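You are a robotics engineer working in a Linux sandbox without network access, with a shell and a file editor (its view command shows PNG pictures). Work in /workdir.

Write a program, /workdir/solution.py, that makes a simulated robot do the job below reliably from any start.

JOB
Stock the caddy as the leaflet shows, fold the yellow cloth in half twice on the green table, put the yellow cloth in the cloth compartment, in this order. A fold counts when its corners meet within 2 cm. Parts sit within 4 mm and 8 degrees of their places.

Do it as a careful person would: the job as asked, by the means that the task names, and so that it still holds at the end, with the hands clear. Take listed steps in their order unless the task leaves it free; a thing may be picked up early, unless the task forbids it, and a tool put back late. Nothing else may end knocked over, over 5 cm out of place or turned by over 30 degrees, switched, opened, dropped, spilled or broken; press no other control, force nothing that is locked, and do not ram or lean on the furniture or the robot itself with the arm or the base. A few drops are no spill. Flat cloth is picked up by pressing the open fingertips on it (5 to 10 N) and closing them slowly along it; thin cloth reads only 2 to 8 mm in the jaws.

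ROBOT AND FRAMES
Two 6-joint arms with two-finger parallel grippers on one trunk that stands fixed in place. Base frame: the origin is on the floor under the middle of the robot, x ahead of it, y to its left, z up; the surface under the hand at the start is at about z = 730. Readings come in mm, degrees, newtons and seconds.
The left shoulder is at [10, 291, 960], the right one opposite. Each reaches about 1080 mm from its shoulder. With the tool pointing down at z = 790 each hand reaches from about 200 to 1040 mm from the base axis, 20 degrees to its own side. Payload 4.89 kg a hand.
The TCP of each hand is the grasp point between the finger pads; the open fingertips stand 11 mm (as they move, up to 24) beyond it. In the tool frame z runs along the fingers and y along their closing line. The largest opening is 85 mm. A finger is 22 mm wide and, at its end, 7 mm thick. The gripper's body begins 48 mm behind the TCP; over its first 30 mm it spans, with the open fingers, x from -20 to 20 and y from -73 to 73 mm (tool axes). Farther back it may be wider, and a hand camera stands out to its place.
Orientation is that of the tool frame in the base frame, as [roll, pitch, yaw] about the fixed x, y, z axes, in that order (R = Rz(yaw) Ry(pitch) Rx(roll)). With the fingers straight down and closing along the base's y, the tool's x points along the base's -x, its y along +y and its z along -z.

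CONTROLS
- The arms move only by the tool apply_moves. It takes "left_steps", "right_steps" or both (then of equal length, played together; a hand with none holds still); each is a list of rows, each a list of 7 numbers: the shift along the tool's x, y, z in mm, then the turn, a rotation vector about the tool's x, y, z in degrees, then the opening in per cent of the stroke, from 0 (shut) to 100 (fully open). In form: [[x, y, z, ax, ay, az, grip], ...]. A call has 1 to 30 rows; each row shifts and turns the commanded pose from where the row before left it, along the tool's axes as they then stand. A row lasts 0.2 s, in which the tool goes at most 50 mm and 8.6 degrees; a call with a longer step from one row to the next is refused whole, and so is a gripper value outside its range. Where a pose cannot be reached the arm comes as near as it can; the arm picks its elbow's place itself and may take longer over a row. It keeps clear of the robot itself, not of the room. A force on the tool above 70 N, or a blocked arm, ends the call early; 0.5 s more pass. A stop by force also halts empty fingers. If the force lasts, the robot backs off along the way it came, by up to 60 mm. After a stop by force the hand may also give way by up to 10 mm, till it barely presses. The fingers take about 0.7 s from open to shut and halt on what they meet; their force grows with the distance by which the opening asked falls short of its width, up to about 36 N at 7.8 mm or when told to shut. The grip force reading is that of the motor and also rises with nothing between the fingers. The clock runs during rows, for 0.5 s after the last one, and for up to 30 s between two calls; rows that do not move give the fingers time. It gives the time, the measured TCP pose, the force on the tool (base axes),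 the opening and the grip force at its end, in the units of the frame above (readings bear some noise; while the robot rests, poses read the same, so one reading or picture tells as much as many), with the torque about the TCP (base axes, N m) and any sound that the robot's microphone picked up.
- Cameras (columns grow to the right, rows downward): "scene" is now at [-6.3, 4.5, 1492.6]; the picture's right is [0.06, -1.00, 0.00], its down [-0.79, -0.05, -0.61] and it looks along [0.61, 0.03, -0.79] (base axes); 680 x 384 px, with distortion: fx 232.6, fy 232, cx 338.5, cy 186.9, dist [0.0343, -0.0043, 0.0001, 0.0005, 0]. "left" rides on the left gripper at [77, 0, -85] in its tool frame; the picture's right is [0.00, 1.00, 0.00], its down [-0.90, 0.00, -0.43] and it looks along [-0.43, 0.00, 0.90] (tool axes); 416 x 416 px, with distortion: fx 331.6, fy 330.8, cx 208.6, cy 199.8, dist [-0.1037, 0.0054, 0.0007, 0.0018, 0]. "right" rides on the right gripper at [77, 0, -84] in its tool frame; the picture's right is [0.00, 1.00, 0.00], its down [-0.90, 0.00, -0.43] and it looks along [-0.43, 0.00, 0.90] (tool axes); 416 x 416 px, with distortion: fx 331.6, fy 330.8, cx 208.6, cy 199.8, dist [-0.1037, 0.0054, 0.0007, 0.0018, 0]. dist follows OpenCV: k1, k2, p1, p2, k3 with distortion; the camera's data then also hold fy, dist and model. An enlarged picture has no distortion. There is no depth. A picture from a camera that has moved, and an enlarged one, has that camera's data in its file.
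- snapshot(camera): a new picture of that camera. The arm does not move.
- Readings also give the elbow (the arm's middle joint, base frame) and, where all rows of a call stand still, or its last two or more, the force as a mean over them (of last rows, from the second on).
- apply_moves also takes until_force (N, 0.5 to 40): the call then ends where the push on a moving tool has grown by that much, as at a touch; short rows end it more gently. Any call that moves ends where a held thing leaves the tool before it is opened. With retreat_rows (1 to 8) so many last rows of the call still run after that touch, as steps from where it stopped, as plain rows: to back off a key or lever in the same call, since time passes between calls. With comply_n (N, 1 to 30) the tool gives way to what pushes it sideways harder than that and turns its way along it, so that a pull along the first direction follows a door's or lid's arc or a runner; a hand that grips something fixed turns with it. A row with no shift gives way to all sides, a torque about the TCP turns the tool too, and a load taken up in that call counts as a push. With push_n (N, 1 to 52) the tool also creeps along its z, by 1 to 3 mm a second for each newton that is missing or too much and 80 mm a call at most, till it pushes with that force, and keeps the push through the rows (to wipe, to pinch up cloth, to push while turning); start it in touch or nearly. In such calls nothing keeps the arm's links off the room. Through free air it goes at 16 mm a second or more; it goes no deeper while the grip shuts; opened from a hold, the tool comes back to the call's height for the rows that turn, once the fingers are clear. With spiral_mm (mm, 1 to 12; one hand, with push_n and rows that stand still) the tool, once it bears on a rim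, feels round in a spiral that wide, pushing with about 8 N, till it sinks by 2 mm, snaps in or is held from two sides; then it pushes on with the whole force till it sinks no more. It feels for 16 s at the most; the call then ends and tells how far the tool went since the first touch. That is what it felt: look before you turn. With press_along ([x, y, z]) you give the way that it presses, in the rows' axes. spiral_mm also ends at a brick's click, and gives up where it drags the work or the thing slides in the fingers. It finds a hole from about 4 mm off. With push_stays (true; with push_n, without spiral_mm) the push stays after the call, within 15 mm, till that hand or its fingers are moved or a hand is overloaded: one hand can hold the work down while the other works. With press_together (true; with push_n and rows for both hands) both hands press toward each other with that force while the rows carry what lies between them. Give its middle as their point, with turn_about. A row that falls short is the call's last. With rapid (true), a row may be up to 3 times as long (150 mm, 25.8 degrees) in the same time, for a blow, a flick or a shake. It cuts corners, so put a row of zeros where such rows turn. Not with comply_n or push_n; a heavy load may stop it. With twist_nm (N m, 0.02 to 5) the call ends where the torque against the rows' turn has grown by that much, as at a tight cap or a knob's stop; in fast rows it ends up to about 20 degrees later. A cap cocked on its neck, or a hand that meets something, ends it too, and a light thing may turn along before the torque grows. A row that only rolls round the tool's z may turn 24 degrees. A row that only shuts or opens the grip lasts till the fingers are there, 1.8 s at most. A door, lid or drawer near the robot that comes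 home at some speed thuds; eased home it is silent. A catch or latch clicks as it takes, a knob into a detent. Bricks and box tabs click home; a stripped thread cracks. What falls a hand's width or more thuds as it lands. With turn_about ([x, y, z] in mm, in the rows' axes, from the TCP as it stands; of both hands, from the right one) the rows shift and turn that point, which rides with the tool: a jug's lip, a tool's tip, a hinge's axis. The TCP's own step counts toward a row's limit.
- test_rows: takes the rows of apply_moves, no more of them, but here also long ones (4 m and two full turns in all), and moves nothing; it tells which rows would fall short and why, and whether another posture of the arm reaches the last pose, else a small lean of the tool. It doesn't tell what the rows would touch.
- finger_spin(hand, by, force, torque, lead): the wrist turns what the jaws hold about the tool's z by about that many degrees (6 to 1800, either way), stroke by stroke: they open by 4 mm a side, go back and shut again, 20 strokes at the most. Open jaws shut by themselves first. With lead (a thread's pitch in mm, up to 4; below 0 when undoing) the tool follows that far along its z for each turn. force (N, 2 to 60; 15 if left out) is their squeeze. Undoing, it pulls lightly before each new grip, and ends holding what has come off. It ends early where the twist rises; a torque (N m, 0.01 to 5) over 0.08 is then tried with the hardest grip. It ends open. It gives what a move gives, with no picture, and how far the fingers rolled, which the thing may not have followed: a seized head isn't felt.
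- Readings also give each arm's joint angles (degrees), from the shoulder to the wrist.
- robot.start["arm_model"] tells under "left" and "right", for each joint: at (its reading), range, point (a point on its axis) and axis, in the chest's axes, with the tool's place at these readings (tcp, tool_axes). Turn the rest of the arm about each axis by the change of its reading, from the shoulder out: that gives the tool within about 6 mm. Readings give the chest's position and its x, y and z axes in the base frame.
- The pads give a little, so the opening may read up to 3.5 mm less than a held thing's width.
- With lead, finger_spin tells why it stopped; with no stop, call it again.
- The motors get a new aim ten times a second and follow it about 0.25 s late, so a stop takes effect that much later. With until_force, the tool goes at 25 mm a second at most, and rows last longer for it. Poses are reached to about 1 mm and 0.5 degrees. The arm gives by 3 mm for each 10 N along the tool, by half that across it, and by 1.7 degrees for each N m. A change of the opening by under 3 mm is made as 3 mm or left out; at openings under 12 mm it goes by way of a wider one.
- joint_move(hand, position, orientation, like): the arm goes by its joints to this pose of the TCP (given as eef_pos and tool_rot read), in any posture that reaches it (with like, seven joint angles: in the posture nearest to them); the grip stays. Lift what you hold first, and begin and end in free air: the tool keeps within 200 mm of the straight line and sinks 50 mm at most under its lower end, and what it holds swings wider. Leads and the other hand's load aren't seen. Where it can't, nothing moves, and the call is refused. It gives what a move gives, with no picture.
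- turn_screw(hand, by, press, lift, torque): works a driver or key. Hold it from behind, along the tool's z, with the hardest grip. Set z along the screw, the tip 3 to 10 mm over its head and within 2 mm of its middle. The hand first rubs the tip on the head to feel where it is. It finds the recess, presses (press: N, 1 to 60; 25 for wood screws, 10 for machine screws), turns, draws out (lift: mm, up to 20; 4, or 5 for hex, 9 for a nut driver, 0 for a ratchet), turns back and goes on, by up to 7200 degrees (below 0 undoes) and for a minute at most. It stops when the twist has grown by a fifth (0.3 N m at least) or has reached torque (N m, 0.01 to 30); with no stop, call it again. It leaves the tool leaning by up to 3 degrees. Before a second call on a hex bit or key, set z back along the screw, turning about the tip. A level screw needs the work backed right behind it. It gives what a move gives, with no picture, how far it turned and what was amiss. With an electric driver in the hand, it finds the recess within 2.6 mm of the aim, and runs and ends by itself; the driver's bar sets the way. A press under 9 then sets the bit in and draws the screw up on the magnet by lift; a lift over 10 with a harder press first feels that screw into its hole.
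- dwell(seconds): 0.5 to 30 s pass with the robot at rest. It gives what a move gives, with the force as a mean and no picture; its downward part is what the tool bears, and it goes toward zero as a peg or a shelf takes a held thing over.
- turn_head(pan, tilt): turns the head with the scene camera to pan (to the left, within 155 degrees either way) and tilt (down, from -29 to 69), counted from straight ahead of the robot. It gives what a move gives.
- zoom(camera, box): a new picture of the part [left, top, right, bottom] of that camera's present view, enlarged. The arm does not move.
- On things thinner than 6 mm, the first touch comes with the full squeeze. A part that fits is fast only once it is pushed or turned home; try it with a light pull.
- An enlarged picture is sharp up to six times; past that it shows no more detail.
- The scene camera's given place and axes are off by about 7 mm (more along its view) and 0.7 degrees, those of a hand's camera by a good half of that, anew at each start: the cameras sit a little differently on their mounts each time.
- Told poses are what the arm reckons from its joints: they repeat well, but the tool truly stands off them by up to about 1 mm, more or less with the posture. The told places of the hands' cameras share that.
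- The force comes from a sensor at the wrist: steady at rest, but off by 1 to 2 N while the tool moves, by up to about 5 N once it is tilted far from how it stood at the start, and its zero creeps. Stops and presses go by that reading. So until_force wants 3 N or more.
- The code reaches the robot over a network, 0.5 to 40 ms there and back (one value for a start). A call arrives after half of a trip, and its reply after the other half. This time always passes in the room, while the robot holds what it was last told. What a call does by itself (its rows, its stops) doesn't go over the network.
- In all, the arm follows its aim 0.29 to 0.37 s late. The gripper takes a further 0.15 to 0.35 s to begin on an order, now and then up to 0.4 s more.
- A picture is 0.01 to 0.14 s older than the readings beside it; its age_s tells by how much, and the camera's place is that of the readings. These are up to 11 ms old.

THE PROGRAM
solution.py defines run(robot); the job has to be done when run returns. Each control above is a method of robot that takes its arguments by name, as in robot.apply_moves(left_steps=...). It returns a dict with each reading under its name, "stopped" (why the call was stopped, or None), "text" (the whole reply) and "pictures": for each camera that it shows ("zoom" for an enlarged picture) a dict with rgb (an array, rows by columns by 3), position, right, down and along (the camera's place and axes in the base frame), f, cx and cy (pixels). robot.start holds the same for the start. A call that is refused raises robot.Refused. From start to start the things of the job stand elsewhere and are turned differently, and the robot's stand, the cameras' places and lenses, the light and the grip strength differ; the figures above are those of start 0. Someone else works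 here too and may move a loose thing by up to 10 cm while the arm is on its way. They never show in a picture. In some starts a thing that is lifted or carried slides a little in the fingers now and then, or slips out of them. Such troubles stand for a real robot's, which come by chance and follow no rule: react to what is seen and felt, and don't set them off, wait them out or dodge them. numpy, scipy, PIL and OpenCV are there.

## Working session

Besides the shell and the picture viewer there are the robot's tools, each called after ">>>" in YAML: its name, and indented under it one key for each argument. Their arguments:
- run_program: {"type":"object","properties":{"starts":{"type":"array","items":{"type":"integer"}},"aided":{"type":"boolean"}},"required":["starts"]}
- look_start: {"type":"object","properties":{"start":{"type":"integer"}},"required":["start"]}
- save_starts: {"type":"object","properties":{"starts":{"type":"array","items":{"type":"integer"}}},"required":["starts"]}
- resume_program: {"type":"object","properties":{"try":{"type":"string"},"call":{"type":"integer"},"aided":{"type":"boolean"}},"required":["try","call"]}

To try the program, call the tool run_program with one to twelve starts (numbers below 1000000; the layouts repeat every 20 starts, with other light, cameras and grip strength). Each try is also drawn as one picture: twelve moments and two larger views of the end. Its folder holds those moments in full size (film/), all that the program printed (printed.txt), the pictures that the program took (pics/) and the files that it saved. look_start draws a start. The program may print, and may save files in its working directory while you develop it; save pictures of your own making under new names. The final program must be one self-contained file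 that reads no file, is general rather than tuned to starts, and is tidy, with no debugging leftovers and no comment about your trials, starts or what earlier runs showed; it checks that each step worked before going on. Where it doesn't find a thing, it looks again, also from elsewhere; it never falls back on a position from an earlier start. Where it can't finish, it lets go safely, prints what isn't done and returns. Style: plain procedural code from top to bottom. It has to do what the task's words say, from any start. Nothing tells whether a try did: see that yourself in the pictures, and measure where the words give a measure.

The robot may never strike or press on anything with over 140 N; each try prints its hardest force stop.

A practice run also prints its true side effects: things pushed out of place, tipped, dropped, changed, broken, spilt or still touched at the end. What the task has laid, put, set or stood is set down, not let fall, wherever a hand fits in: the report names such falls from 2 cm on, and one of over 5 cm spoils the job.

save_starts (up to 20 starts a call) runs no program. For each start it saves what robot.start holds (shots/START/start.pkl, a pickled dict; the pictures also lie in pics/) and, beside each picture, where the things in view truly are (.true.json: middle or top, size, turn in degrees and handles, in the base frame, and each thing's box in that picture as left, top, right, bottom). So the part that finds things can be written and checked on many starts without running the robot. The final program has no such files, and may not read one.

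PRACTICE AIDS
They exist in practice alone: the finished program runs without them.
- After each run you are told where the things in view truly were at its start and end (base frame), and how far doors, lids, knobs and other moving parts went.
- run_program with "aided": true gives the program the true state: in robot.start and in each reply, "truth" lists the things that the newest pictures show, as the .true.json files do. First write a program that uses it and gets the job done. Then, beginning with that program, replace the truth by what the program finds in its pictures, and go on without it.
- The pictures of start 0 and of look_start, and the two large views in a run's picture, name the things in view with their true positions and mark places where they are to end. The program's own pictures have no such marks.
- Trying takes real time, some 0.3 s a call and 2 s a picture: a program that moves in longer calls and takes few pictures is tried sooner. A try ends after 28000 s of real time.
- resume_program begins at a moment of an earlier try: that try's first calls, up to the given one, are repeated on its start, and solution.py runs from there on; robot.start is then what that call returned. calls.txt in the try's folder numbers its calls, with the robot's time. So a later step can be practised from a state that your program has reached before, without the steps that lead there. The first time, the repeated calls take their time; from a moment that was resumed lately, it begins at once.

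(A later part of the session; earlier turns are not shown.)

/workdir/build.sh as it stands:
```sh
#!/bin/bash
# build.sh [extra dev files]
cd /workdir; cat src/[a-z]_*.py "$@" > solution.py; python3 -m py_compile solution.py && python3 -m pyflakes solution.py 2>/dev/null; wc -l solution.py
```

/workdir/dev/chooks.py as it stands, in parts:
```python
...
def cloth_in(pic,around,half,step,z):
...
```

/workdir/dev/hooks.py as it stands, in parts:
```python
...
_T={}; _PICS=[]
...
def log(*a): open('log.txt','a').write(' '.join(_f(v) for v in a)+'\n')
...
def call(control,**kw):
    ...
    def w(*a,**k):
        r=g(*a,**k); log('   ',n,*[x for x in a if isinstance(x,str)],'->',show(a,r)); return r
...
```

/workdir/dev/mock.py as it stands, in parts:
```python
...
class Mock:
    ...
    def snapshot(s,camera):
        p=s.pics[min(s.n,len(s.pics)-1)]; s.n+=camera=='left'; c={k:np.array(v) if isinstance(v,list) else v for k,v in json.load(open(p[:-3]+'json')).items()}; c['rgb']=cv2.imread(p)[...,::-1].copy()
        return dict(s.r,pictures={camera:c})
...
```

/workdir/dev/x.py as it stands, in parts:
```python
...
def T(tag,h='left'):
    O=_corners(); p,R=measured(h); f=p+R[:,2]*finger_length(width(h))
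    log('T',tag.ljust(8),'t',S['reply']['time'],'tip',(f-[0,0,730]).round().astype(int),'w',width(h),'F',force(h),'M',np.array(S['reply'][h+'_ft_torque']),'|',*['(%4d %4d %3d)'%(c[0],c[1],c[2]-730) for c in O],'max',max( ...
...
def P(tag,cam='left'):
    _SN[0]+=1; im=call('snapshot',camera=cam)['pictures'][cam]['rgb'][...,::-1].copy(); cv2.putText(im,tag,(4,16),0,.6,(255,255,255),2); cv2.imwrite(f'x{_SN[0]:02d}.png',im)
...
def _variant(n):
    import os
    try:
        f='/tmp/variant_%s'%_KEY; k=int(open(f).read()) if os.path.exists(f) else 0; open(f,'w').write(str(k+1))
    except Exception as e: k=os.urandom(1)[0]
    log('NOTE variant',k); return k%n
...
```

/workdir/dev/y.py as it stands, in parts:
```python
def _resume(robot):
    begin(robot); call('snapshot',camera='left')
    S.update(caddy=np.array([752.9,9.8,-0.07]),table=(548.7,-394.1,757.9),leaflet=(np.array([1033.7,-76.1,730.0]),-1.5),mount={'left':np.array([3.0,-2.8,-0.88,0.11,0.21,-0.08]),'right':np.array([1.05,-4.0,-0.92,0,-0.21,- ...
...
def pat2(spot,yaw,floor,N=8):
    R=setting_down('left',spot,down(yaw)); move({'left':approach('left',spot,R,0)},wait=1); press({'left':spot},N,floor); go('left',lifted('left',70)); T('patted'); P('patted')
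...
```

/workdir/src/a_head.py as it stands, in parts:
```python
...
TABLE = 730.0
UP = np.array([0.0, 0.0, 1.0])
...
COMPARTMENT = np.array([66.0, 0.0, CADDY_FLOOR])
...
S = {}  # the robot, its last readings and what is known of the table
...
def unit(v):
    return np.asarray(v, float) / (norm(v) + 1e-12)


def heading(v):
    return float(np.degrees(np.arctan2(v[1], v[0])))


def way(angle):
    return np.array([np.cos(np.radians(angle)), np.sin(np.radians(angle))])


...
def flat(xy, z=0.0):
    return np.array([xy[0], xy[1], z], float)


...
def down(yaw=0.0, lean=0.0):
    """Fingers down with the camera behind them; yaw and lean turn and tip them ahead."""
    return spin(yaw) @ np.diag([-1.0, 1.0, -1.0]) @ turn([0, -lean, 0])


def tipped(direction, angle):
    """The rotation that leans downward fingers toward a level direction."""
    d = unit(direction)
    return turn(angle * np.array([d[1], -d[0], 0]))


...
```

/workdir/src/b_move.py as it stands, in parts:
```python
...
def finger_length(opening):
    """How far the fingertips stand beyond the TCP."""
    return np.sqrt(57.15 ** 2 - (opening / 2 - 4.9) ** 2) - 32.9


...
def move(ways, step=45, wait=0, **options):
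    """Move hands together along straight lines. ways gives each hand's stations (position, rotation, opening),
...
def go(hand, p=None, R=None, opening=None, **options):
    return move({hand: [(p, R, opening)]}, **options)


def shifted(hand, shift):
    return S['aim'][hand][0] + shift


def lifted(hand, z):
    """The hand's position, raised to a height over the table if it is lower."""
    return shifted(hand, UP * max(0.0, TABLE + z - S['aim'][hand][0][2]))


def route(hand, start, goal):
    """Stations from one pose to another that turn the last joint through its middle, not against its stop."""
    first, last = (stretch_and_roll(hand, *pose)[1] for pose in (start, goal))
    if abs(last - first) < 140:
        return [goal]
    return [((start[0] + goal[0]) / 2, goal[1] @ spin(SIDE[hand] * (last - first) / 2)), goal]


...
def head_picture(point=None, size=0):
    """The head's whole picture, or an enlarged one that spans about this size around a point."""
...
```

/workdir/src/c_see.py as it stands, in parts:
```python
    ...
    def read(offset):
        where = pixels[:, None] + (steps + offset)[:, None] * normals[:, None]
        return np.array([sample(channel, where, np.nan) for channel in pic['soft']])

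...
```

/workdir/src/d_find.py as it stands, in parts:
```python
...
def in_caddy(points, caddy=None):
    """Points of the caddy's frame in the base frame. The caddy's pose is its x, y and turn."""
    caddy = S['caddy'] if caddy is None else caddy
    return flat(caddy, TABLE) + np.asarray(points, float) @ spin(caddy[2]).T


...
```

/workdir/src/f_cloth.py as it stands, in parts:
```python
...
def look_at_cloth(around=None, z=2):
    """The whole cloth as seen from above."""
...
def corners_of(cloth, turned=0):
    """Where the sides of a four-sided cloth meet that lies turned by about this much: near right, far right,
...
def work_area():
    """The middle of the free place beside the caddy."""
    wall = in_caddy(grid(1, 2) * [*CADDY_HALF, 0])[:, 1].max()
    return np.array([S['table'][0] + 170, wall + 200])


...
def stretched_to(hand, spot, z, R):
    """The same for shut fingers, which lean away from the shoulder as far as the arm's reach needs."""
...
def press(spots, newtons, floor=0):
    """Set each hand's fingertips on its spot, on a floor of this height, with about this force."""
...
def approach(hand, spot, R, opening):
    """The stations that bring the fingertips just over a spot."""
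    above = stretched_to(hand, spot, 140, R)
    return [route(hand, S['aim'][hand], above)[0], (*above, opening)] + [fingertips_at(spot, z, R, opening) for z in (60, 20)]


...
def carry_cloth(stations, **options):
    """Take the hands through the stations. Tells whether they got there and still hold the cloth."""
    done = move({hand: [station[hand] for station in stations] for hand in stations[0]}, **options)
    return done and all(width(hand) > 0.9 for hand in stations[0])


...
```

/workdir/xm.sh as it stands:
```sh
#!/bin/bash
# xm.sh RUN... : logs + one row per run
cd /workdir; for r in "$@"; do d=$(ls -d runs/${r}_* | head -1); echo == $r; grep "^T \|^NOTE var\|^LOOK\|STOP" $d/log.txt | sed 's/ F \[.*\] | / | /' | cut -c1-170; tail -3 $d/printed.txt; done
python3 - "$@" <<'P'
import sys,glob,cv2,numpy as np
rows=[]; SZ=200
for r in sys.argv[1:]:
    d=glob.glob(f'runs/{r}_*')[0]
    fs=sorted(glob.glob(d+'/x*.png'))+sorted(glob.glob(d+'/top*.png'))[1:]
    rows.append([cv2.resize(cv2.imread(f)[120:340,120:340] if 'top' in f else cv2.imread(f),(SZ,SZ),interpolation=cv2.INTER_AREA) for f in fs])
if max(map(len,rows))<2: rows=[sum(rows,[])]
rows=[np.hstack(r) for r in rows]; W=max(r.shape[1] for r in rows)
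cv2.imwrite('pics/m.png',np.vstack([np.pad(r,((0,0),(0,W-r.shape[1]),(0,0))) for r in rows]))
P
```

View /workdir/pics/m.png

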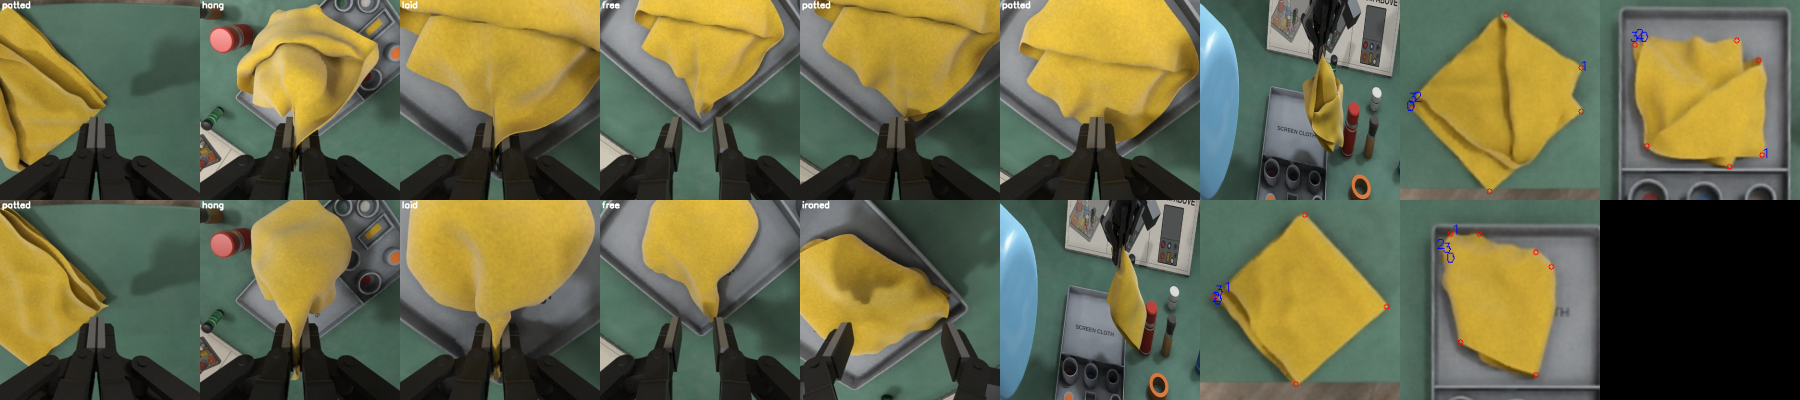

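```bash
cd /workdir; cat runs/056_start17/calls.txt | sed -n '80,104p' | cut -c1-150; cat dev/ty.py; cat > dev/w.py <<'E'
def slide_to_edge(q,over,N=5):
    c=corners_of(q,-48); out=unit(c[3]-c[1]); spot=c.mean(0)+8*out; reach=((q[0]-spot)@out).max()
    goal=np.array([S['table'][0]+reach-over,spot[1]]); R=down(heading(out)-90)
    move({'left':approach('left',spot,R,76)},wait=1); press({'left':spot},N,7); T('pressed')
    p=S['aim']['left'][0]
    move({'left':[(flat(spot+[30,0],p[2]),down(heading(out)-45)),(flat(spot+[20,0],p[2]),down(90)),(flat(goal,p[2]),)]},step=12,wait=1); T('slid')
    go('left',lifted('left',90))
def scoop(q,lean,low=24):
    tip=q[0][np.argmin(q[0][:,0])]; tip[1]=q[0][q[0][:,0]<tip[0]+25][:,1].mean(); edge=S['table'][0]; log('T tip',tip,edge)
    R=tipped([1,0],lean)@down(90); n=np.array([np.cos(np.radians(lean)),0,np.sin(np.radians(lean))])
    at=lambda x,z,o:(np.array([x,tip[1],TABLE+z])-R[:,2]*finger_length(o)+n*o/2,R,o)
    touch=tip[0]+(low+4)*np.tan(np.radians(lean))
    move({'left':[route('left',S['aim']['left'],at(tip[0]-20,120,80))[0],at(tip[0]-20,120,80),at(tip[0]-20,30,80),at(tip[0]-10,-low,80)]},wait=1); T('below'); P('below')
    move({'left':[at(min(touch,edge-7),-low,80),at(edge-5,-6,80),at(edge-1,6,80)]},step=6,wait=1); T('scooped'); P('scooped')
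    move({'left':[at(edge-1,6,o) for o in np.linspace(80,14,8)[1:]]+[(*at(edge-1,6,6)[:2],0),(None,),(None,)]}); T('shut'); P('shut')
    return np.array([edge,tip[1]])
def stow3(spot,lean0,lean,shift):
    L=163; out=way(S['caddy'][2]+45); centre=in_caddy(COMPARTMENT)[:2]; end=centre+(L-95)*out+[4,0]; A=down(heading(out)-90)
    st=lambda p,z,R:{'left':stretched_to('left',p,z,R)}
    start=end-(L-2)*out+[shift,0]
    carry_cloth([st(spot+[x,0],z,tipped([1,0],k*lean0)@down(90)) for x,z,k in((15,45,1),(65,125,0.5),(130,L+55,0))]+[st(start+[30,110],L+60,down(0)),st(start,L+55,A),st(start,L+12,A)],step=25,wait=3); T('hang'); P('hang'); log('T centre',np.array(_T['yellow cloth']['centre'])-[0,0,730],start)
    cv2.imwrite('x50.png',cv2.resize(head_picture(flat(centre,TABLE+80),330)['rgb'][...,::-1],(416,416))) if head_picture() else 0
    carry_cloth([st(start+s*(end-start),6+z,tipped(-out,k*lean)@A) for s,z,k in((0.12,L-10,0),(0.42,0.76*L,0.3),(0.72,0.45*L,0.7),(0.92,0.18*L,1),(1,8,1))],step=16,wait=1); T('laid'); P('laid')
    move({'left':[(shifted('left',UP*3),None,20),(None,),(None,),(shifted('left',flat(out)*22+UP*16),),(shifted('left',flat(out)*40+UP*40),),(shifted('left',flat(out)*40+UP*110),)]},step=10); T('free'); P('free')
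    return end,out
E
cat > dev/x1.py <<'E'
_KEY='j'
def run(robot):
    _resume(robot); W=work_area(); v=_variant(3)
    q=cloth_in(snapshot('left'),W,330,1,8)
    over,lean0,lean=[(32,35,20),(32,45,30),(28,25,10)][v]
    slide_to_edge(q,over); q=look_at_cloth(W+[-110,80],6)
    end,out=stow3(scoop(q,lean0),lean0,lean,18)
    pat2(end+14*out,-45,12)
    q=look_at_cloth(in_caddy(COMPARTMENT)[:2],14); log('T centre',q[1].mean(0)-in_caddy(COMPARTMENT)[:2])
E
./build.sh dev/hooks.py dev/chooks.py dev/x.py dev/y.py dev/z.py dev/w.py dev/x1.py
```

```text
80 182.1 s apply_moves
81 185.0 s apply_moves
82 189.1 s apply_moves
83 192.0 s apply_moves
84 195.7 s apply_moves
85 195.7 s snapshot
86 195.8 s snapshot
87 195.8 s snapshot
88 202.3 s apply_moves
89 203.6 s apply_moves
90 204.7 s apply_moves
91 205.8 s apply_moves
92 206.8 s apply_moves
93 210.6 s apply_moves
94 210.6 s snapshot
95 214.9 s apply_moves
96 219.7 s apply_moves
97 224.7 s apply_moves
98 224.8 s snapshot
99 230.1 s apply_moves
100 231.4 s apply_moves
101 232.5 s apply_moves
102 233.6 s apply_moves
103 234.7 s apply_moves
104 235.8 s apply_moves
import sys; sys.path.insert(0,'/workdir/dev'); from mock import *
os.makedirs('/tmp/mock',exist_ok=True); os.chdir('/tmp/mock'); open('log.txt','w'); G={}; exec(open('/workdir/solution.py').read(),G)
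m=Mock(17,[f'/workdir/runs/031_start17/pics/{k}_left.png' for k in sys.argv[1].split(',')]); m.r['truth']=m.T
am=m.apply_moves; import sys as _s
def f(**kw):
    n=max(len(v) for k,v in kw.items() if 'steps' in k); worst=[999,0,0,999,999]; H=G['HANDS']
    for i in range(n):
        r=am(**{k:v[i:i+1] for k,v in kw.items() if 'steps' in k}); sr=[G['stretch_and_roll'](h,*m.P[h]) for h in H]; a,b=(G['arm_line'](h,*m.P[h]) for h in H)
        pts=[m.P[h][0]+G['hand_points'](int(r[h+'_width']))@m.P[h][1].T for h in H]
        worst=[min(worst[0],np.linalg.norm(a[:,None]-b,axis=2).min()),max(worst[1],max(a for a,b in sr)),max(worst[2],max(abs(b) for a,b in sr)),min(worst[3],min(G['clearance'](p) for p in pts)),min(worst[4],min(p[G['hand_points'](int(r[h+'_width']))[:,2]<-30,2].min()-730 for p,h in zip(pts,H)))]
    print(_s._getframe(5).f_code.co_name,*[int(x) for x in worst],end=' | '); return r
m.apply_moves=f
G['run'](m); print(); print(''.join(l[:70]+'\n' for l in open('log.txt') if l.startswith(('NOTE v','LOOK'))))
1862 solution.py
```

```bash
cd /workdir; ls runs/056_start17/pics | head -40 | tr '\n' ' '; sed -i "s#031_start17/pics/{k}_left#056_start17/pics/{k}_left#" dev/ty.py; grep -n "def snapshot" -A12 dev/mock.py
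```

```text
112_left.json 112_left.png 113_left.json 113_left.png 114_left.json 114_left.png 122_left.json 122_left.png 127_left.json 127_left.png 136_left.json 136_left.png 139_left.json 139_left.png 140_scene.json 140_scene.png 141_zoom.json 141_zoom.png 143_left.json 143_left.png 145_left.json 145_left.png 147_left.json 147_left.png 19:    def snapshot(s,camera):
20-        p=s.pics[min(s.n,len(s.pics)-1)]; s.n+=camera=='left'; c={k:np.array(v) if isinstance(v,list) else v for k,v in json.load(open(p[:-3]+'json')).items()}; c['rgb']=cv2.imread(p)[...,::-1].copy()
21-        return dict(s.r,pictures={camera:c})
22-    def zoom(s,camera,box): return dict(s.r,pictures={"zoom":s.snapshot("scene")["pictures"]["scene"]})
23-if __name__=='__main__':
24-    os.makedirs('/tmp/mock',exist_ok=True); os.chdir('/tmp/mock'); open('log.txt','w'); G={}; exec(open('/workdir/solution.py').read(),G)
25-    G['run'](Mock(10,sorted(glob.glob('/workdir/runs/008_start10/pics/*left.png'))[1:])); print(open('log.txt').read())
```

```bash
cd /workdir; python3 dev/ty.py 127,127,127,127; rm -f /tmp/variant_j
```

```text
run 443 620 13 212 70 | slide_to_edge 620 620 13 233 57 | slide_to_edge 621 620 13 233 60 | run 618 620 78 207 60 | slide_to_edge 612 620 77 223 93 | look_at_cloth 334 663 77 166 160 | Traceback (most recent call last):
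  File "/workdir/dev/ty.py", line 13, in <module>
    G['run'](m); print(); print(''.join(l[:70]+'\n' for l in open('log.txt') if l.startswith(('NOTE v','LOOK'))))
    ~~~~~~~~^^^
  File "<string>", line 1860, in run
  File "<string>", line 1841, in scoop
  File "<string>", line 271, in route
  File "<string>", line 271, in <genexpr>
TypeError: stretch_and_roll() takes 3 positional arguments but 4 were given
```

```bash
cd /workdir; sed -i "s#route('left',S\['aim'\]\['left'\],at(tip\[0\]-20,120,80))#route('left',S['aim']['left'],at(tip[0]-20,120,80)[:2])#" dev/w.py; ./build.sh dev/hooks.py dev/chooks.py dev/x.py dev/y.py dev/z.py dev/w.py dev/x1.py; python3 dev/ty.py 127,127,127,127 2>&1 | tail -12; rm -f /tmp/variant_j
```

```text
1862 solution.py
run 443 620 13 212 70 | slide_to_edge 620 620 13 233 57 | slide_to_edge 621 620 13 233 60 | run 618 620 78 207 60 | slide_to_edge 612 620 77 223 93 | look_at_cloth 334 663 77 166 160 | run 338 663 75 166 0 | run 399 663 75 166 0 | run 402 663 75 166 31 | stow3 98 775 79 137 49 | stow3 98 790 30 106 236 | stow3 107 790 36 -11 61 | run 247 823 39 -11 62 | run 177 809 35 -4 81 | pat2 205 784 30 -10 72 | pat2 206 784 30 -8 69 | pat2 207 784 30 -7 67 | pat2 208 784 30 -10 65 | pat2 210 784 30 -11 62 | pat2 194 787 30 21 107 | look_at_cloth 181 808 30 61 147 | park 347 750 30 254 298 | park 694 510 52 273 298 | Traceback (most recent call last):
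  File "/workdir/dev/ty.py", line 13, in <module>
    G['run'](m); print(); print(''.join(l[:70]+'\n' for l in open('log.txt') if l.startswith(('NOTE v','LOOK'))))
    ~~~~~~~~^^^
  File "<string>", line 1862, in run
  File "<string>", line 1092, in look_at_cloth
  File "<string>", line 1069, in cloth_from_head
  File "<string>", line 1595, in call
  File "<string>", line 206, in call
AttributeError: 'Mock' object has no attribute 'turn_head'
```

```bash
cd /workdir; python3 - <<'E'
s=open('dev/w.py').read()
s=s.replace("(shifted('left',flat(out)*22+UP*16),),(shifted('left',flat(out)*40+UP*40),),(shifted('left',flat(out)*40+UP*110),)]","stretched_to('left',end+20*out,32,S['aim']['left'][1]),stretched_to('left',end+32*out,60,A),stretched_to('left',end+20*out,120,A)]")
s=s.replace("    L=163; out=","    go('right',np.array([500,-330,TABLE+300.]),down()); L=163; out=")
open('dev/w.py','w').write(s)
E
./build.sh dev/hooks.py dev/chooks.py dev/x.py dev/y.py dev/z.py dev/w.py dev/x1.py; python3 dev/ty.py 127,127,127,127,147 2>&1 | tail -12; rm -f /tmp/variant_j
```

```text
1862 solution.py
run 443 620 13 212 70 | slide_to_edge 620 620 13 233 57 | slide_to_edge 621 620 13 233 60 | run 618 620 78 207 60 | slide_to_edge 612 620 77 223 93 | look_at_cloth 334 663 77 166 160 | run 338 663 75 166 0 | run 399 663 75 166 0 | run 402 663 75 166 31 | stow3 451 632 74 173 31 | stow3 414 775 79 137 49 | stow3 365 790 20 106 236 | stow3 373 790 36 -11 61 | run 512 796 38 -11 62 | run 506 789 30 -4 81 | pat2 524 784 30 -10 72 | pat2 524 784 30 -8 69 | pat2 525 784 30 -7 67 | pat2 525 784 30 -10 65 | pat2 526 784 30 -11 62 | pat2 517 787 30 21 107 | look_at_cloth 347 808 30 61 147 | 
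NOTE variant 0

LOOK 1 module t 0.00 open 0.25 sides [136.9 134.3 135.1 135.3] miss [1
LOOK 2 module t 37.8 open 0.25 sides [137.5 134.9 135.6 136.0] miss [2
LOOK 3 module t 140.7 open 0.19 sides [101.0 136.3 109.5 136.4] miss [
```

>>> resume_program:
  try: "056_start17"
  call: 98
  aided: true

```text
start 17: the program ran to its end; ended at 289 s after 38 calls; force stops 0; side effects: none; picture: runs/058_start17/film.png
truly, at the start (base frame, mm): contact spray can middle [803.0, -142.0, 778.0], turned 37.0 degrees; screen cleaner middle [788.0, -304.0, 775.0], turned 10.0 degrees; dusting brush middle [809.0, -204.0, 768.0], turned 106.0 degrees; solder dispenser middle [971.0, -89.0, 761.0], turned -59.0 degrees; heat paste middle [929.0, -225.0, 749.0], turned -16.0 degrees; orange tape roll middle [712.0, -179.0, 739.0], turned -96.0 degrees; fuse pack middle [627.0, -226.0, 745.0], turned 150.0 degrees; yellow cloth middle [784.0, 297.0, 750.0], its own corners [[689.0, 281.0, 739.0], [750.0, 279.0, 731.0], [889.0, 261.0, 731.0], [728.0, 325.0, 731.0]], 21% lying open; green table top [898.0, 177.0, 730.0], turned -90.0 degrees; cloth compartment top [819.0, 10.0, 736.0], turned -90.0 degrees; grey caddy middle [753.0, 10.0, 744.0], turned -90.0 degrees
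truly, at the end (base frame, mm): contact spray can middle [803.0, -142.0, 778.0], turned 37.0 degrees; screen cleaner middle [788.0, -304.0, 775.0], turned 10.0 degrees; dusting brush middle [809.0, -204.0, 768.0], turned 106.0 degrees; solder dispenser middle [971.0, -89.0, 761.0], turned -59.0 degrees; heat paste middle [929.0, -225.0, 749.0], turned -16.0 degrees; orange tape roll middle [712.0, -179.0, 739.0], turned -96.0 degrees; fuse pack middle [627.0, -226.0, 745.0], turned 150.0 degrees; yellow cloth middle [844.0, 1.0, 748.0], its own corners [[893.0, 88.0, 737.0], [793.0, -63.0, 776.0], [895.0, 76.0, 751.0], [902.0, 84.0, 739.0]], 25% lying open; green table top [898.0, 177.0, 730.0], turned -90.0 degrees; cloth compartment top [819.0, 10.0, 736.0], turned -90.0 degrees; grey caddy middle [753.0, 10.0, 744.0], turned -90.0 degrees; folded blue t-shirt middle [788.0, -602.0, 759.0], turned -89.0 degrees; folded blue t-shirt middle [784.0, -612.0, 739.0], turned -91.0 degrees
```

```bash
cd /workdir; ./xm.sh 058
```

```text
== 058
NOTE variant 0
LOOK 1 _run_co t 224.8 open 0.25 sides [136.9 134.4 135.2 135.3] miss [1.5 1.42 3.8 2.0] gaps (21 12 15 9 16 15)
T pressed  t 234.5 tip [640 403 3] w 76.4 | ( 638  486   1) ( 652  479  15) ( 641  486  16) ( 647  485   2) max 21 open 0.26
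T slid     t 238.8 tip [601 402 3] w 76.4 | ( 518  400  -2) ( 526  412  16) ( 518  403  15) ( 519  409   0) max 23 open 0.26
LOOK 2 module t 244.4 open 0.25 sides [135.8 136.2 136.3 137.1] miss [1.04 1.8 2.3 7.5] gaps (23 12 16 9 17 17)
T tip [519.7 402.8] 548.7
T below    t 249.7 tip [542 403 -2] w 80.0 | ( 518  400  -2) ( 526  413  15) ( 518  404  15) ( 519  409   0) max 23 open 0.26
T scooped  t 253.0 tip [580 403 29] w 80.0 | ( 534  399  29) ( 543  414  35) ( 545  406  40) ( 535  408  31) max 18 open 0.26
T shut     t 256.4 tip [549 403 8] w 9.7 | ( 531  399  27) ( 536  412  33) ( 535  402  37) ( 530  409  31) max 15 open 0.26
T hang     t 268.1 tip [777 -55 173] w 2.9 | ( 777  -53 199) ( 737  -94  58) ( 775  -53 204) ( 786  -63 204) max 157 open 0.12
T centre [777.0 -59.0 95.0] [775.1 -56.0]
T laid     t 272.5 tip [871 59 14] w 3.6 | ( 875   68  39) ( 792  -61  46) ( 874   70  44) ( 884   62  45) max 155 open 0.23
T free     t 276.4 tip [886 74 118] w 20.3 | ( 894   85  18) ( 792  -63  46) ( 892   83  27) ( 902   82  17) max 184 open 0.24
T patted   t 285.1 tip [881 67 46] w 0.00 | ( 893   88   7) ( 793  -63  46) ( 895   76  21) ( 902   84   9) max 187 open 0.25
LOOK 3 module t 289.1 open 0.24 sides [61.2 189.4 132.3 191.1] miss [5.6 4.7 12.0 11.6] gaps (185 174 16 10 19 187)
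T centre [25.0 -6.8]
```

View /workdir/pics/m.png

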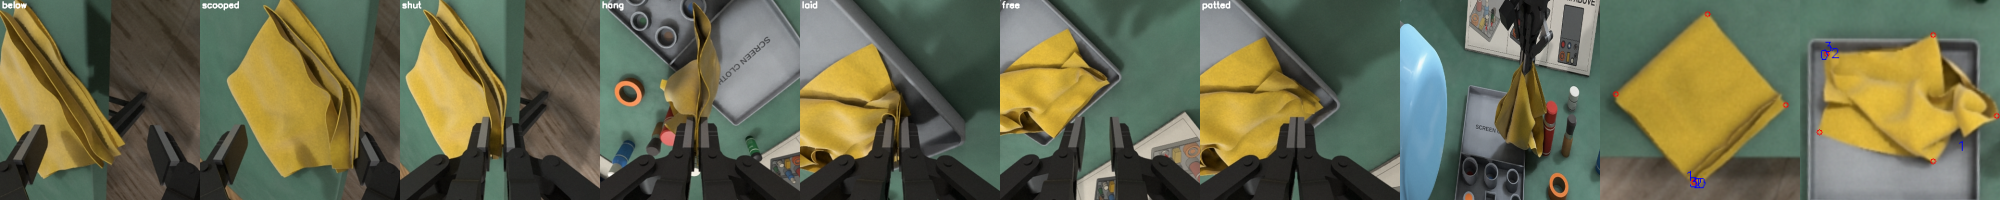

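```bash
cd /workdir/runs/058_start17; ls . film | tr '\n' ' '; python3 -c "
import cv2,numpy as np
a=[cv2.resize(cv2.imread(f'x0{k}.png')[y:y+260,x:x+260],(520,520),interpolation=cv2.INTER_CUBIC) for k,x,y in ((2,130,150),(3,80,150),(4,80,130))]
cv2.imwrite('/workdir/pics/m.png',np.hstack(a))"; grep -v "^T \|^LOOK" log.txt | sed -n '8,40p' | cut -c1-260
```

```text
.: calls.txt film film.png log.txt looks.pkl pics printed.txt solution.py top01__run_co.png top02_module.png top03_module.png x01.png x02.png x03.png x04.png x05.png x06.png x07.png x50.png  film: 00_196s.png 01_207s.png 02_207s.png 03_220s.png 04_231s.png 05_244s.png 06_244s.png 07_259s.png 08_268s.png 09_283s.png 10_283s.png 11_289s.png #6 232.3 appl press:1214 (l [640.3 402.3 747.2] F [0.20 0.40 0.30] w 76.0 gf 0)
#7 233.4 appl press:1214 (l [640.3 402.3 746.9] F [0.40 0.40 1.30] w 76.0 gf 1)
#8 234.5 appl press:1214 (l [640.4 402.5 746.6] F [-0.40 0.60 4.2] w 76.4 gf 2)
#9 238.8 appl slide_to_edge:1834 (l [601.2 402.1 746.8] F [1.5 0.20 2.2] w 76.4 gf 1)
#10 239.9 appl slide_to_edge:1835 (l [600.4 402.4 820.0] F [-0.50 -0.10 -0.80] w 76.0 gf 0)
#11 244.4 appl look_down:1083 (l [635.2 382.9 1119.5] F [-1.10 0.10 -0.70] w 84.7 gf 0) (r [600.5 53.4 989.8] F [0.00 0.10 0.50] w 85.1 gf 0)
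#12 None snap snapshot:320
#13 249.7 appl scoop:1841 (l [534.6 403.2 738.5] F [2.4 0.30 0.00] w 80.0 gf 0)
#14 None snap P:1666
#15 253.0 appl scoop:1842 (l [572.6 403.3 768.7] F [2.2 0.10 -0.80] w 80.0 gf 0)
#16 None snap P:1666
#17 256.4 appl scoop:1843 (l [535.2 402.7 758.0] F [2.1 0.20 -0.30] w 9.7 gf 30)
#18 None snap P:1666
#19 259.1 appl stow3:1846 (r [502.1 -330.0 1030.6] F [0.60 -0.30 0.60] w 85.1 gf 0)
#20 265.9 appl carry_cloth:1275 (l [791.3 0.50 972.7] F [-0.10 0.60 -0.70] w 2.9 gf 9)
#21 268.1 appl carry_cloth:1275 (l [776.8 -54.8 926.9] F [0.10 0.00 -0.90] w 2.9 gf 8)
#22 None snap P:1666
#23 None snap head_picture:326
#24 None zoom head_picture:332
#25 272.5 appl carry_cloth:1275 (l [874.9 66.3 766.9] F [-0.90 -0.30 4.4] w 3.6 gf 11)
#26 None snap P:1666
#27 276.4 appl stow3:1852 (l [884.9 74.5 871.9] F [0.10 0.20 -0.50] w 20.3 gf 0)
#28 None snap P:1666
#29 278.8 appl pat2:1782 (l [881.1 69.7 771.9] F [0.10 0.20 0.00] w 0.00 gf 25)
#30 279.9 appl press:1214 (l [880.8 67.4 765.0] F [0.00 0.40 -0.40] w 0.00 gf 25)
#31 281.0 appl press:1214 (l [880.5 67.5 763.4] F [0.10 -0.10 0.60] w 0.00 gf 25)
#32 282.1 appl press:1214 (l [880.7 67.4 762.9] F [-0.50 0.10 4.3] w 0.00 gf 25)
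#33 283.2 appl press:1214 (l [881.1 67.5 762.9] F [-0.50 0.20 5.1] w 0.00 gf 25)
#34 284.3 appl press:1214 (l [881.3 67.4 762.9] F [-0.90 0.20 6.5] w 0.00 gf 25)
#35 285.1 appl pat2:1782 (l [881.1 67.3 799.9] F [-0.40 0.40 -0.10] w 0.00 gf 25)
#36 None snap P:1666
#37 289.1 appl look_down:1083 (l [724.7 8.5 1109.7] F [0.80 0.10 -0.40] w 85.1 gf 0) (r [601.7 -320.6 989.9] F [0.10 -0.30 0.80] w 85.1 gf 0)
#38 None snap snapshot:320
```

View /workdir/pics/m.png

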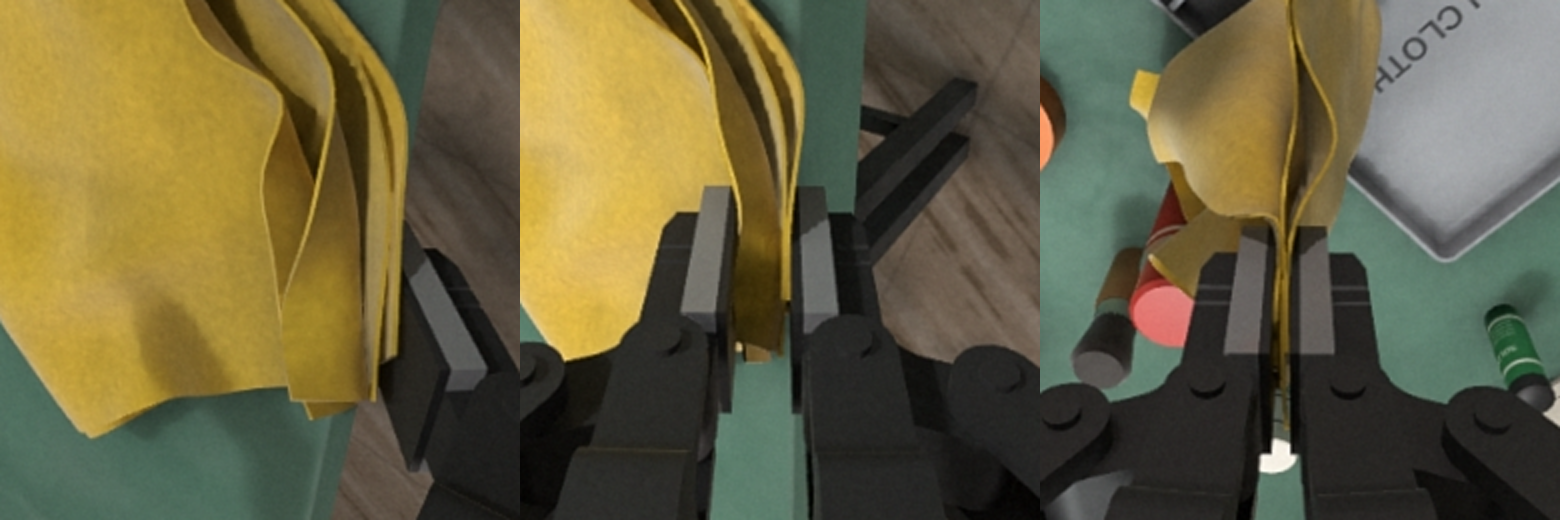

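```bash
cd /workdir; python3 - <<'E'
s=open('dev/w.py').read()
s=s.replace("(None,),(None,)]}); T('shut'); P('shut')","(None,),(None,)]}); T('shut'); call('dwell',seconds=1.5); T('shut2'); P('shut')")
s=s.replace("    carry_cloth([st(spot+[x,0],z,tipped([1,0],k*lean0)@down(90)) for x,z,k in((15,45,1),(65,125,0.5),(130,L+55,0))]+[st(start+[30,110]","    carry_cloth([st(spot+[x,0],z,tipped([1,0],k*lean0)@down(90)) for x,z,k in((15,45,1),(65,125,0.5))],step=25); T('lift'); P('lift')\n    carry_cloth([st(spot+[130,0],L+55,down(90)),st(start+[30,110]")
s=s.replace("def stow3(spot,lean0,lean,shift):","def stow3(spot,lean0,lean,shift,L):").replace(" L=163;","")
open('dev/w.py','w').write(s)
E
cat > dev/x1.py <<'E'
_KEY='k'
def run(robot):
    _resume(robot); W=work_area(); v=_variant(2)
    q=cloth_in(snapshot('left'),W,330,1,8)
    over,lean0,lean=[(36,35,20),(42,45,30)][v]
    c=corners_of(q,-48); pat2(c[3]+14*unit(c[1]-c[3]),0,6)
    slide_to_edge(q,over); q=look_at_cloth(W+[-110,80],6)
    end,out=stow3(scoop(q,lean0),lean0,lean,14,190-over+4)
    pat2(end+18*out,-45,12)
    q=look_at_cloth(in_caddy(COMPARTMENT)[:2],14); log('T centre',q[1].mean(0)-in_caddy(COMPARTMENT)[:2])
E
./build.sh dev/hooks.py dev/chooks.py dev/x.py dev/y.py dev/z.py dev/w.py dev/x1.py
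```

```text
1864 solution.py
```

>>> resume_program:
  try: "056_start17"
  call: 98
  aided: true

```text
start 17: the program ran to its end; ended at 301 s after 48 calls; force stops 0; side effects: none; picture: runs/059_start17/film.png
truly, at the start (base frame, mm): contact spray can middle [803.0, -142.0, 778.0], turned 37.0 degrees; screen cleaner middle [788.0, -304.0, 775.0], turned 10.0 degrees; dusting brush middle [809.0, -204.0, 768.0], turned 106.0 degrees; solder dispenser middle [971.0, -89.0, 761.0], turned -59.0 degrees; heat paste middle [929.0, -225.0, 749.0], turned -16.0 degrees; orange tape roll middle [712.0, -179.0, 739.0], turned -96.0 degrees; fuse pack middle [627.0, -226.0, 745.0], turned 150.0 degrees; yellow cloth middle [784.0, 297.0, 750.0], its own corners [[689.0, 281.0, 739.0], [750.0, 279.0, 731.0], [889.0, 261.0, 731.0], [728.0, 325.0, 731.0]], 21% lying open; green table top [898.0, 177.0, 730.0], turned -90.0 degrees; cloth compartment top [819.0, 10.0, 736.0], turned -90.0 degrees; grey caddy middle [753.0, 10.0, 744.0], turned -90.0 degrees
truly, at the end (base frame, mm): contact spray can middle [803.0, -142.0, 778.0], turned 37.0 degrees; screen cleaner middle [788.0, -304.0, 775.0], turned 10.0 degrees; dusting brush middle [809.0, -204.0, 768.0], turned 106.0 degrees; solder dispenser middle [971.0, -89.0, 761.0], turned -59.0 degrees; heat paste middle [929.0, -225.0, 749.0], turned -16.0 degrees; orange tape roll middle [712.0, -179.0, 739.0], turned -96.0 degrees; fuse pack middle [627.0, -226.0, 745.0], turned 150.0 degrees; yellow cloth middle [837.0, 19.0, 740.0], its own corners [[892.0, 83.0, 738.0], [898.0, 71.0, 747.0], [895.0, 81.0, 749.0], [902.0, 82.0, 740.0]], 26% lying open; green table top [898.0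, 177.0, 730.0], turned -90.0 degrees; cloth compartment top [819.0, 10.0, 736.0], turned -90.0 degrees; grey caddy middle [753.0, 10.0, 744.0], turned -90.0 degrees; folded blue t-shirt middle [788.0, -602.0, 759.0], turned -89.0 degrees; folded blue t-shirt middle [784.0, -612.0, 739.0], turned -91.0 degrees
```

>>> resume_program:
  try: "056_start17"
  call: 98
  aided: true

```text
start 17: the program ran to its end; ended at 301 s after 48 calls; force stops 0; side effects: none; picture: runs/060_start17/film.png
truly, at the start (base frame, mm): contact spray can middle [803.0, -142.0, 778.0], turned 37.0 degrees; screen cleaner middle [788.0, -304.0, 775.0], turned 10.0 degrees; dusting brush middle [809.0, -204.0, 768.0], turned 106.0 degrees; solder dispenser middle [971.0, -89.0, 761.0], turned -59.0 degrees; heat paste middle [929.0, -225.0, 749.0], turned -16.0 degrees; orange tape roll middle [712.0, -179.0, 739.0], turned -96.0 degrees; fuse pack middle [627.0, -226.0, 745.0], turned 150.0 degrees; yellow cloth middle [784.0, 297.0, 750.0], its own corners [[689.0, 281.0, 739.0], [750.0, 279.0, 731.0], [889.0, 261.0, 731.0], [728.0, 325.0, 731.0]], 21% lying open; green table top [898.0, 177.0, 730.0], turned -90.0 degrees; cloth compartment top [819.0, 10.0, 736.0], turned -90.0 degrees; grey caddy middle [753.0, 10.0, 744.0], turned -90.0 degrees
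truly, at the end (base frame, mm): contact spray can middle [803.0, -142.0, 778.0], turned 37.0 degrees; screen cleaner middle [788.0, -304.0, 775.0], turned 10.0 degrees; dusting brush middle [809.0, -204.0, 768.0], turned 106.0 degrees; solder dispenser middle [971.0, -89.0, 761.0], turned -59.0 degrees; heat paste middle [929.0, -225.0, 749.0], turned -16.0 degrees; orange tape roll middle [712.0, -179.0, 739.0], turned -96.0 degrees; fuse pack middle [627.0, -226.0, 745.0], turned 150.0 degrees; yellow cloth middle [834.0, 13.0, 740.0], its own corners [[891.0, 82.0, 739.0], [895.0, 64.0, 746.0], [893.0, 79.0, 748.0], [899.0, 74.0, 748.0]], 25% lying open; green table top [898.0, 177.0, 730.0], turned -90.0 degrees; cloth compartment top [819.0, 10.0, 736.0], turned -90.0 degrees; grey caddy middle [753.0, 10.0, 744.0], turned -90.0 degrees; folded blue t-shirt middle [788.0, -602.0, 759.0], turned -89.0 degrees; folded blue t-shirt middle [784.0, -612.0, 739.0], turned -91.0 degrees
```

```bash
cd /workdir; ./xm.sh 059 060
```

```text
== 059
NOTE variant 0
LOOK 1 _run_co t 224.8 open 0.25 sides [136.9 134.4 135.0 135.3] miss [1.5 1.41 3.7 2.0] gaps (21 12 15 9 16 15)
T patted   t 235.2 tip [642 476 45] w 0.00 | ( 638  484   1) ( 653  479  10) ( 641  485   8) ( 647  484   2) max 18 open 0.27
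T pressed  t 244.2 tip [640 403 3] w 76.8 | ( 638  484   1) ( 653  479  10) ( 640  485   6) ( 647  484   2) max 18 open 0.27
T slid     t 248.6 tip [597 402 3] w 76.8 | ( 516  400  -1) ( 522  413   9) ( 516  402   8) ( 516  409   0) max 17 open 0.26
LOOK 2 module t 254.2 open 0.25 sides [136.1 136.4 138.3 137.1] miss [0.83 1.7 1.7 8.0] gaps (21 13 13 9 12 15)
T tip [516.7 404.4] 548.7
T below    t 259.7 tip [539 405 -1] w 80.4 | ( 516  400  -4) ( 522  414  10) ( 515  403   8) ( 516  409  -3) max 21 open 0.26
T scooped  t 263.1 tip [580 404 30] w 80.4 | ( 538  398  29) ( 551  414  41) ( 557  403  44) ( 534  409  29) max 28 open 0.25
T shut     t 265.8 tip [550 405 9] w 3.2 | ( 535  398  29) ( 533  410  35) ( 535  401  31) ( 534  416  32) max 18 open 0.25
T shut2    t 267.8 tip [550 405 9] w 3.2 | ( 535  398  29) ( 533  410  35) ( 535  401  31) ( 534  416  32) max 18 open 0.25
T lift     t 272.4 tip [613 404 125] w 3.2 | ( 605  398 149) ( 606  409 155) ( 606  401 151) ( 605  415 152) max 17 open 0.13
T hang     t 280.0 tip [773 -55 168] w 3.2 | ( 771  -52 194) ( 774  -58 199) ( 770  -53 195) ( 783  -64 197) max 17 open 0.10
T centre [770.0 -57.0 116.0] [771.1 -56.0]
T laid     t 284.4 tip [868 55 14] w 3.2 | ( 871   66  38) ( 875   61  44) ( 870   65  40) ( 883   54  42) max 17 open 0.24
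T free     t 288.3 tip [883 69 118] w 20.3 | ( 891   83  10) ( 895   71  25) ( 894   77  27) ( 900   79  13) max 20 open 0.26
T patted   t 297.2 tip [880 67 45] w 0.00 | ( 892   83   8) ( 898   71  17) ( 895   81  19) ( 902   82  10) max 16 open 0.26
LOOK 3 module t 301.1 open 0.25 sides [139.7 132.8 135.1 134.1] miss [3.8 0.47 5.6 1.8] gaps (16 11 11 10 12 14)
T centre [13.7 7.9]
== 060
NOTE variant 1
LOOK 1 _run_co t 224.8 open 0.25 sides [136.9 134.4 135.0 135.3] miss [1.5 1.41 3.7 2.0] gaps (21 12 15 9 16 15)
T patted   t 235.2 tip [643 476 46] w 0.00 | ( 636  485   1) ( 652  479  12) ( 631  484   4) ( 645  484   2) max 23 open 0.27
T pressed  t 244.2 tip [640 402 3] w 76.8 | ( 636  484   1) ( 653  478  13) ( 635  481  17) ( 645  484   2) max 22 open 0.27
T slid     t 248.7 tip [592 402 3] w 76.8 | ( 509  397  -8) ( 515  412  13) ( 510  396  14) ( 510  406  -6) max 26 open 0.26
LOOK 2 module t 254.3 open 0.25 sides [136.7 136.3 136.8 137.2] miss [1.23 2.4 0.86 8.2] gaps (25 18 18 8 17 20)
T tip [510.7 401.6] 548.7
T below    t 259.7 tip [529 402 5] w 80.4 | ( 510  397 -10) ( 515  412  10) ( 507  396   7) ( 511  405  -8) max 25 open 0.27
T scooped  t 263.4 tip [576 401 35] w 80.4 | ( 535  397  21) ( 543  416  50) ( 527  394  48) ( 534  405  23) max 36 open 0.25
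T shut     t 266.1 tip [550 402 10] w 3.2 | ( 529  398  30) ( 529  415  33) ( 521  406  39) ( 532  416  27) max 19 open 0.25
T shut2    t 268.1 tip [550 402 9] w 3.2 | ( 529  398  29) ( 529  415  33) ( 521  406  39) ( 532  416  26) max 20 open 0.25
T lift     t 272.8 tip [614 401 126] w 3.2 | ( 602  398 152) ( 604  415 154) ( 599  406 164) ( 604  415 149) max 18 open 0.13
T hang     t 280.5 tip [773 -56 162] w 3.2 | ( 774  -55 192) ( 781  -65 192) ( 776  -59 203) ( 786  -67 187) max 20 open 0.09
T centre [776.0 -55.0 110.0] [771.1 -56.0]
T laid     t 284.8 tip [865 50 15] w 3.6 | ( 872   63  40) ( 879   54  44) ( 877   64  52) ( 883   49  39) max 21 open 0.23
T free     t 289.0 tip [879 65 119] w 20.3 | ( 888   82  11) ( 894   64  22) ( 892   76  29) ( 899   70  18) max 22 open 0.25
T patted   t 297.7 tip [876 63 45] w 0.00 | ( 891   82   9) ( 895   64  16) ( 893   79  18) ( 899   74  18) max 20 open 0.25
LOOK 3 module t 301.4 open 0.25 sides [140.2 132.5 133.4 133.3] miss [3.0 0.82 1.9 3.6] gaps (20 15 8 14 10 11)
T centre [11.7 2.6]
```

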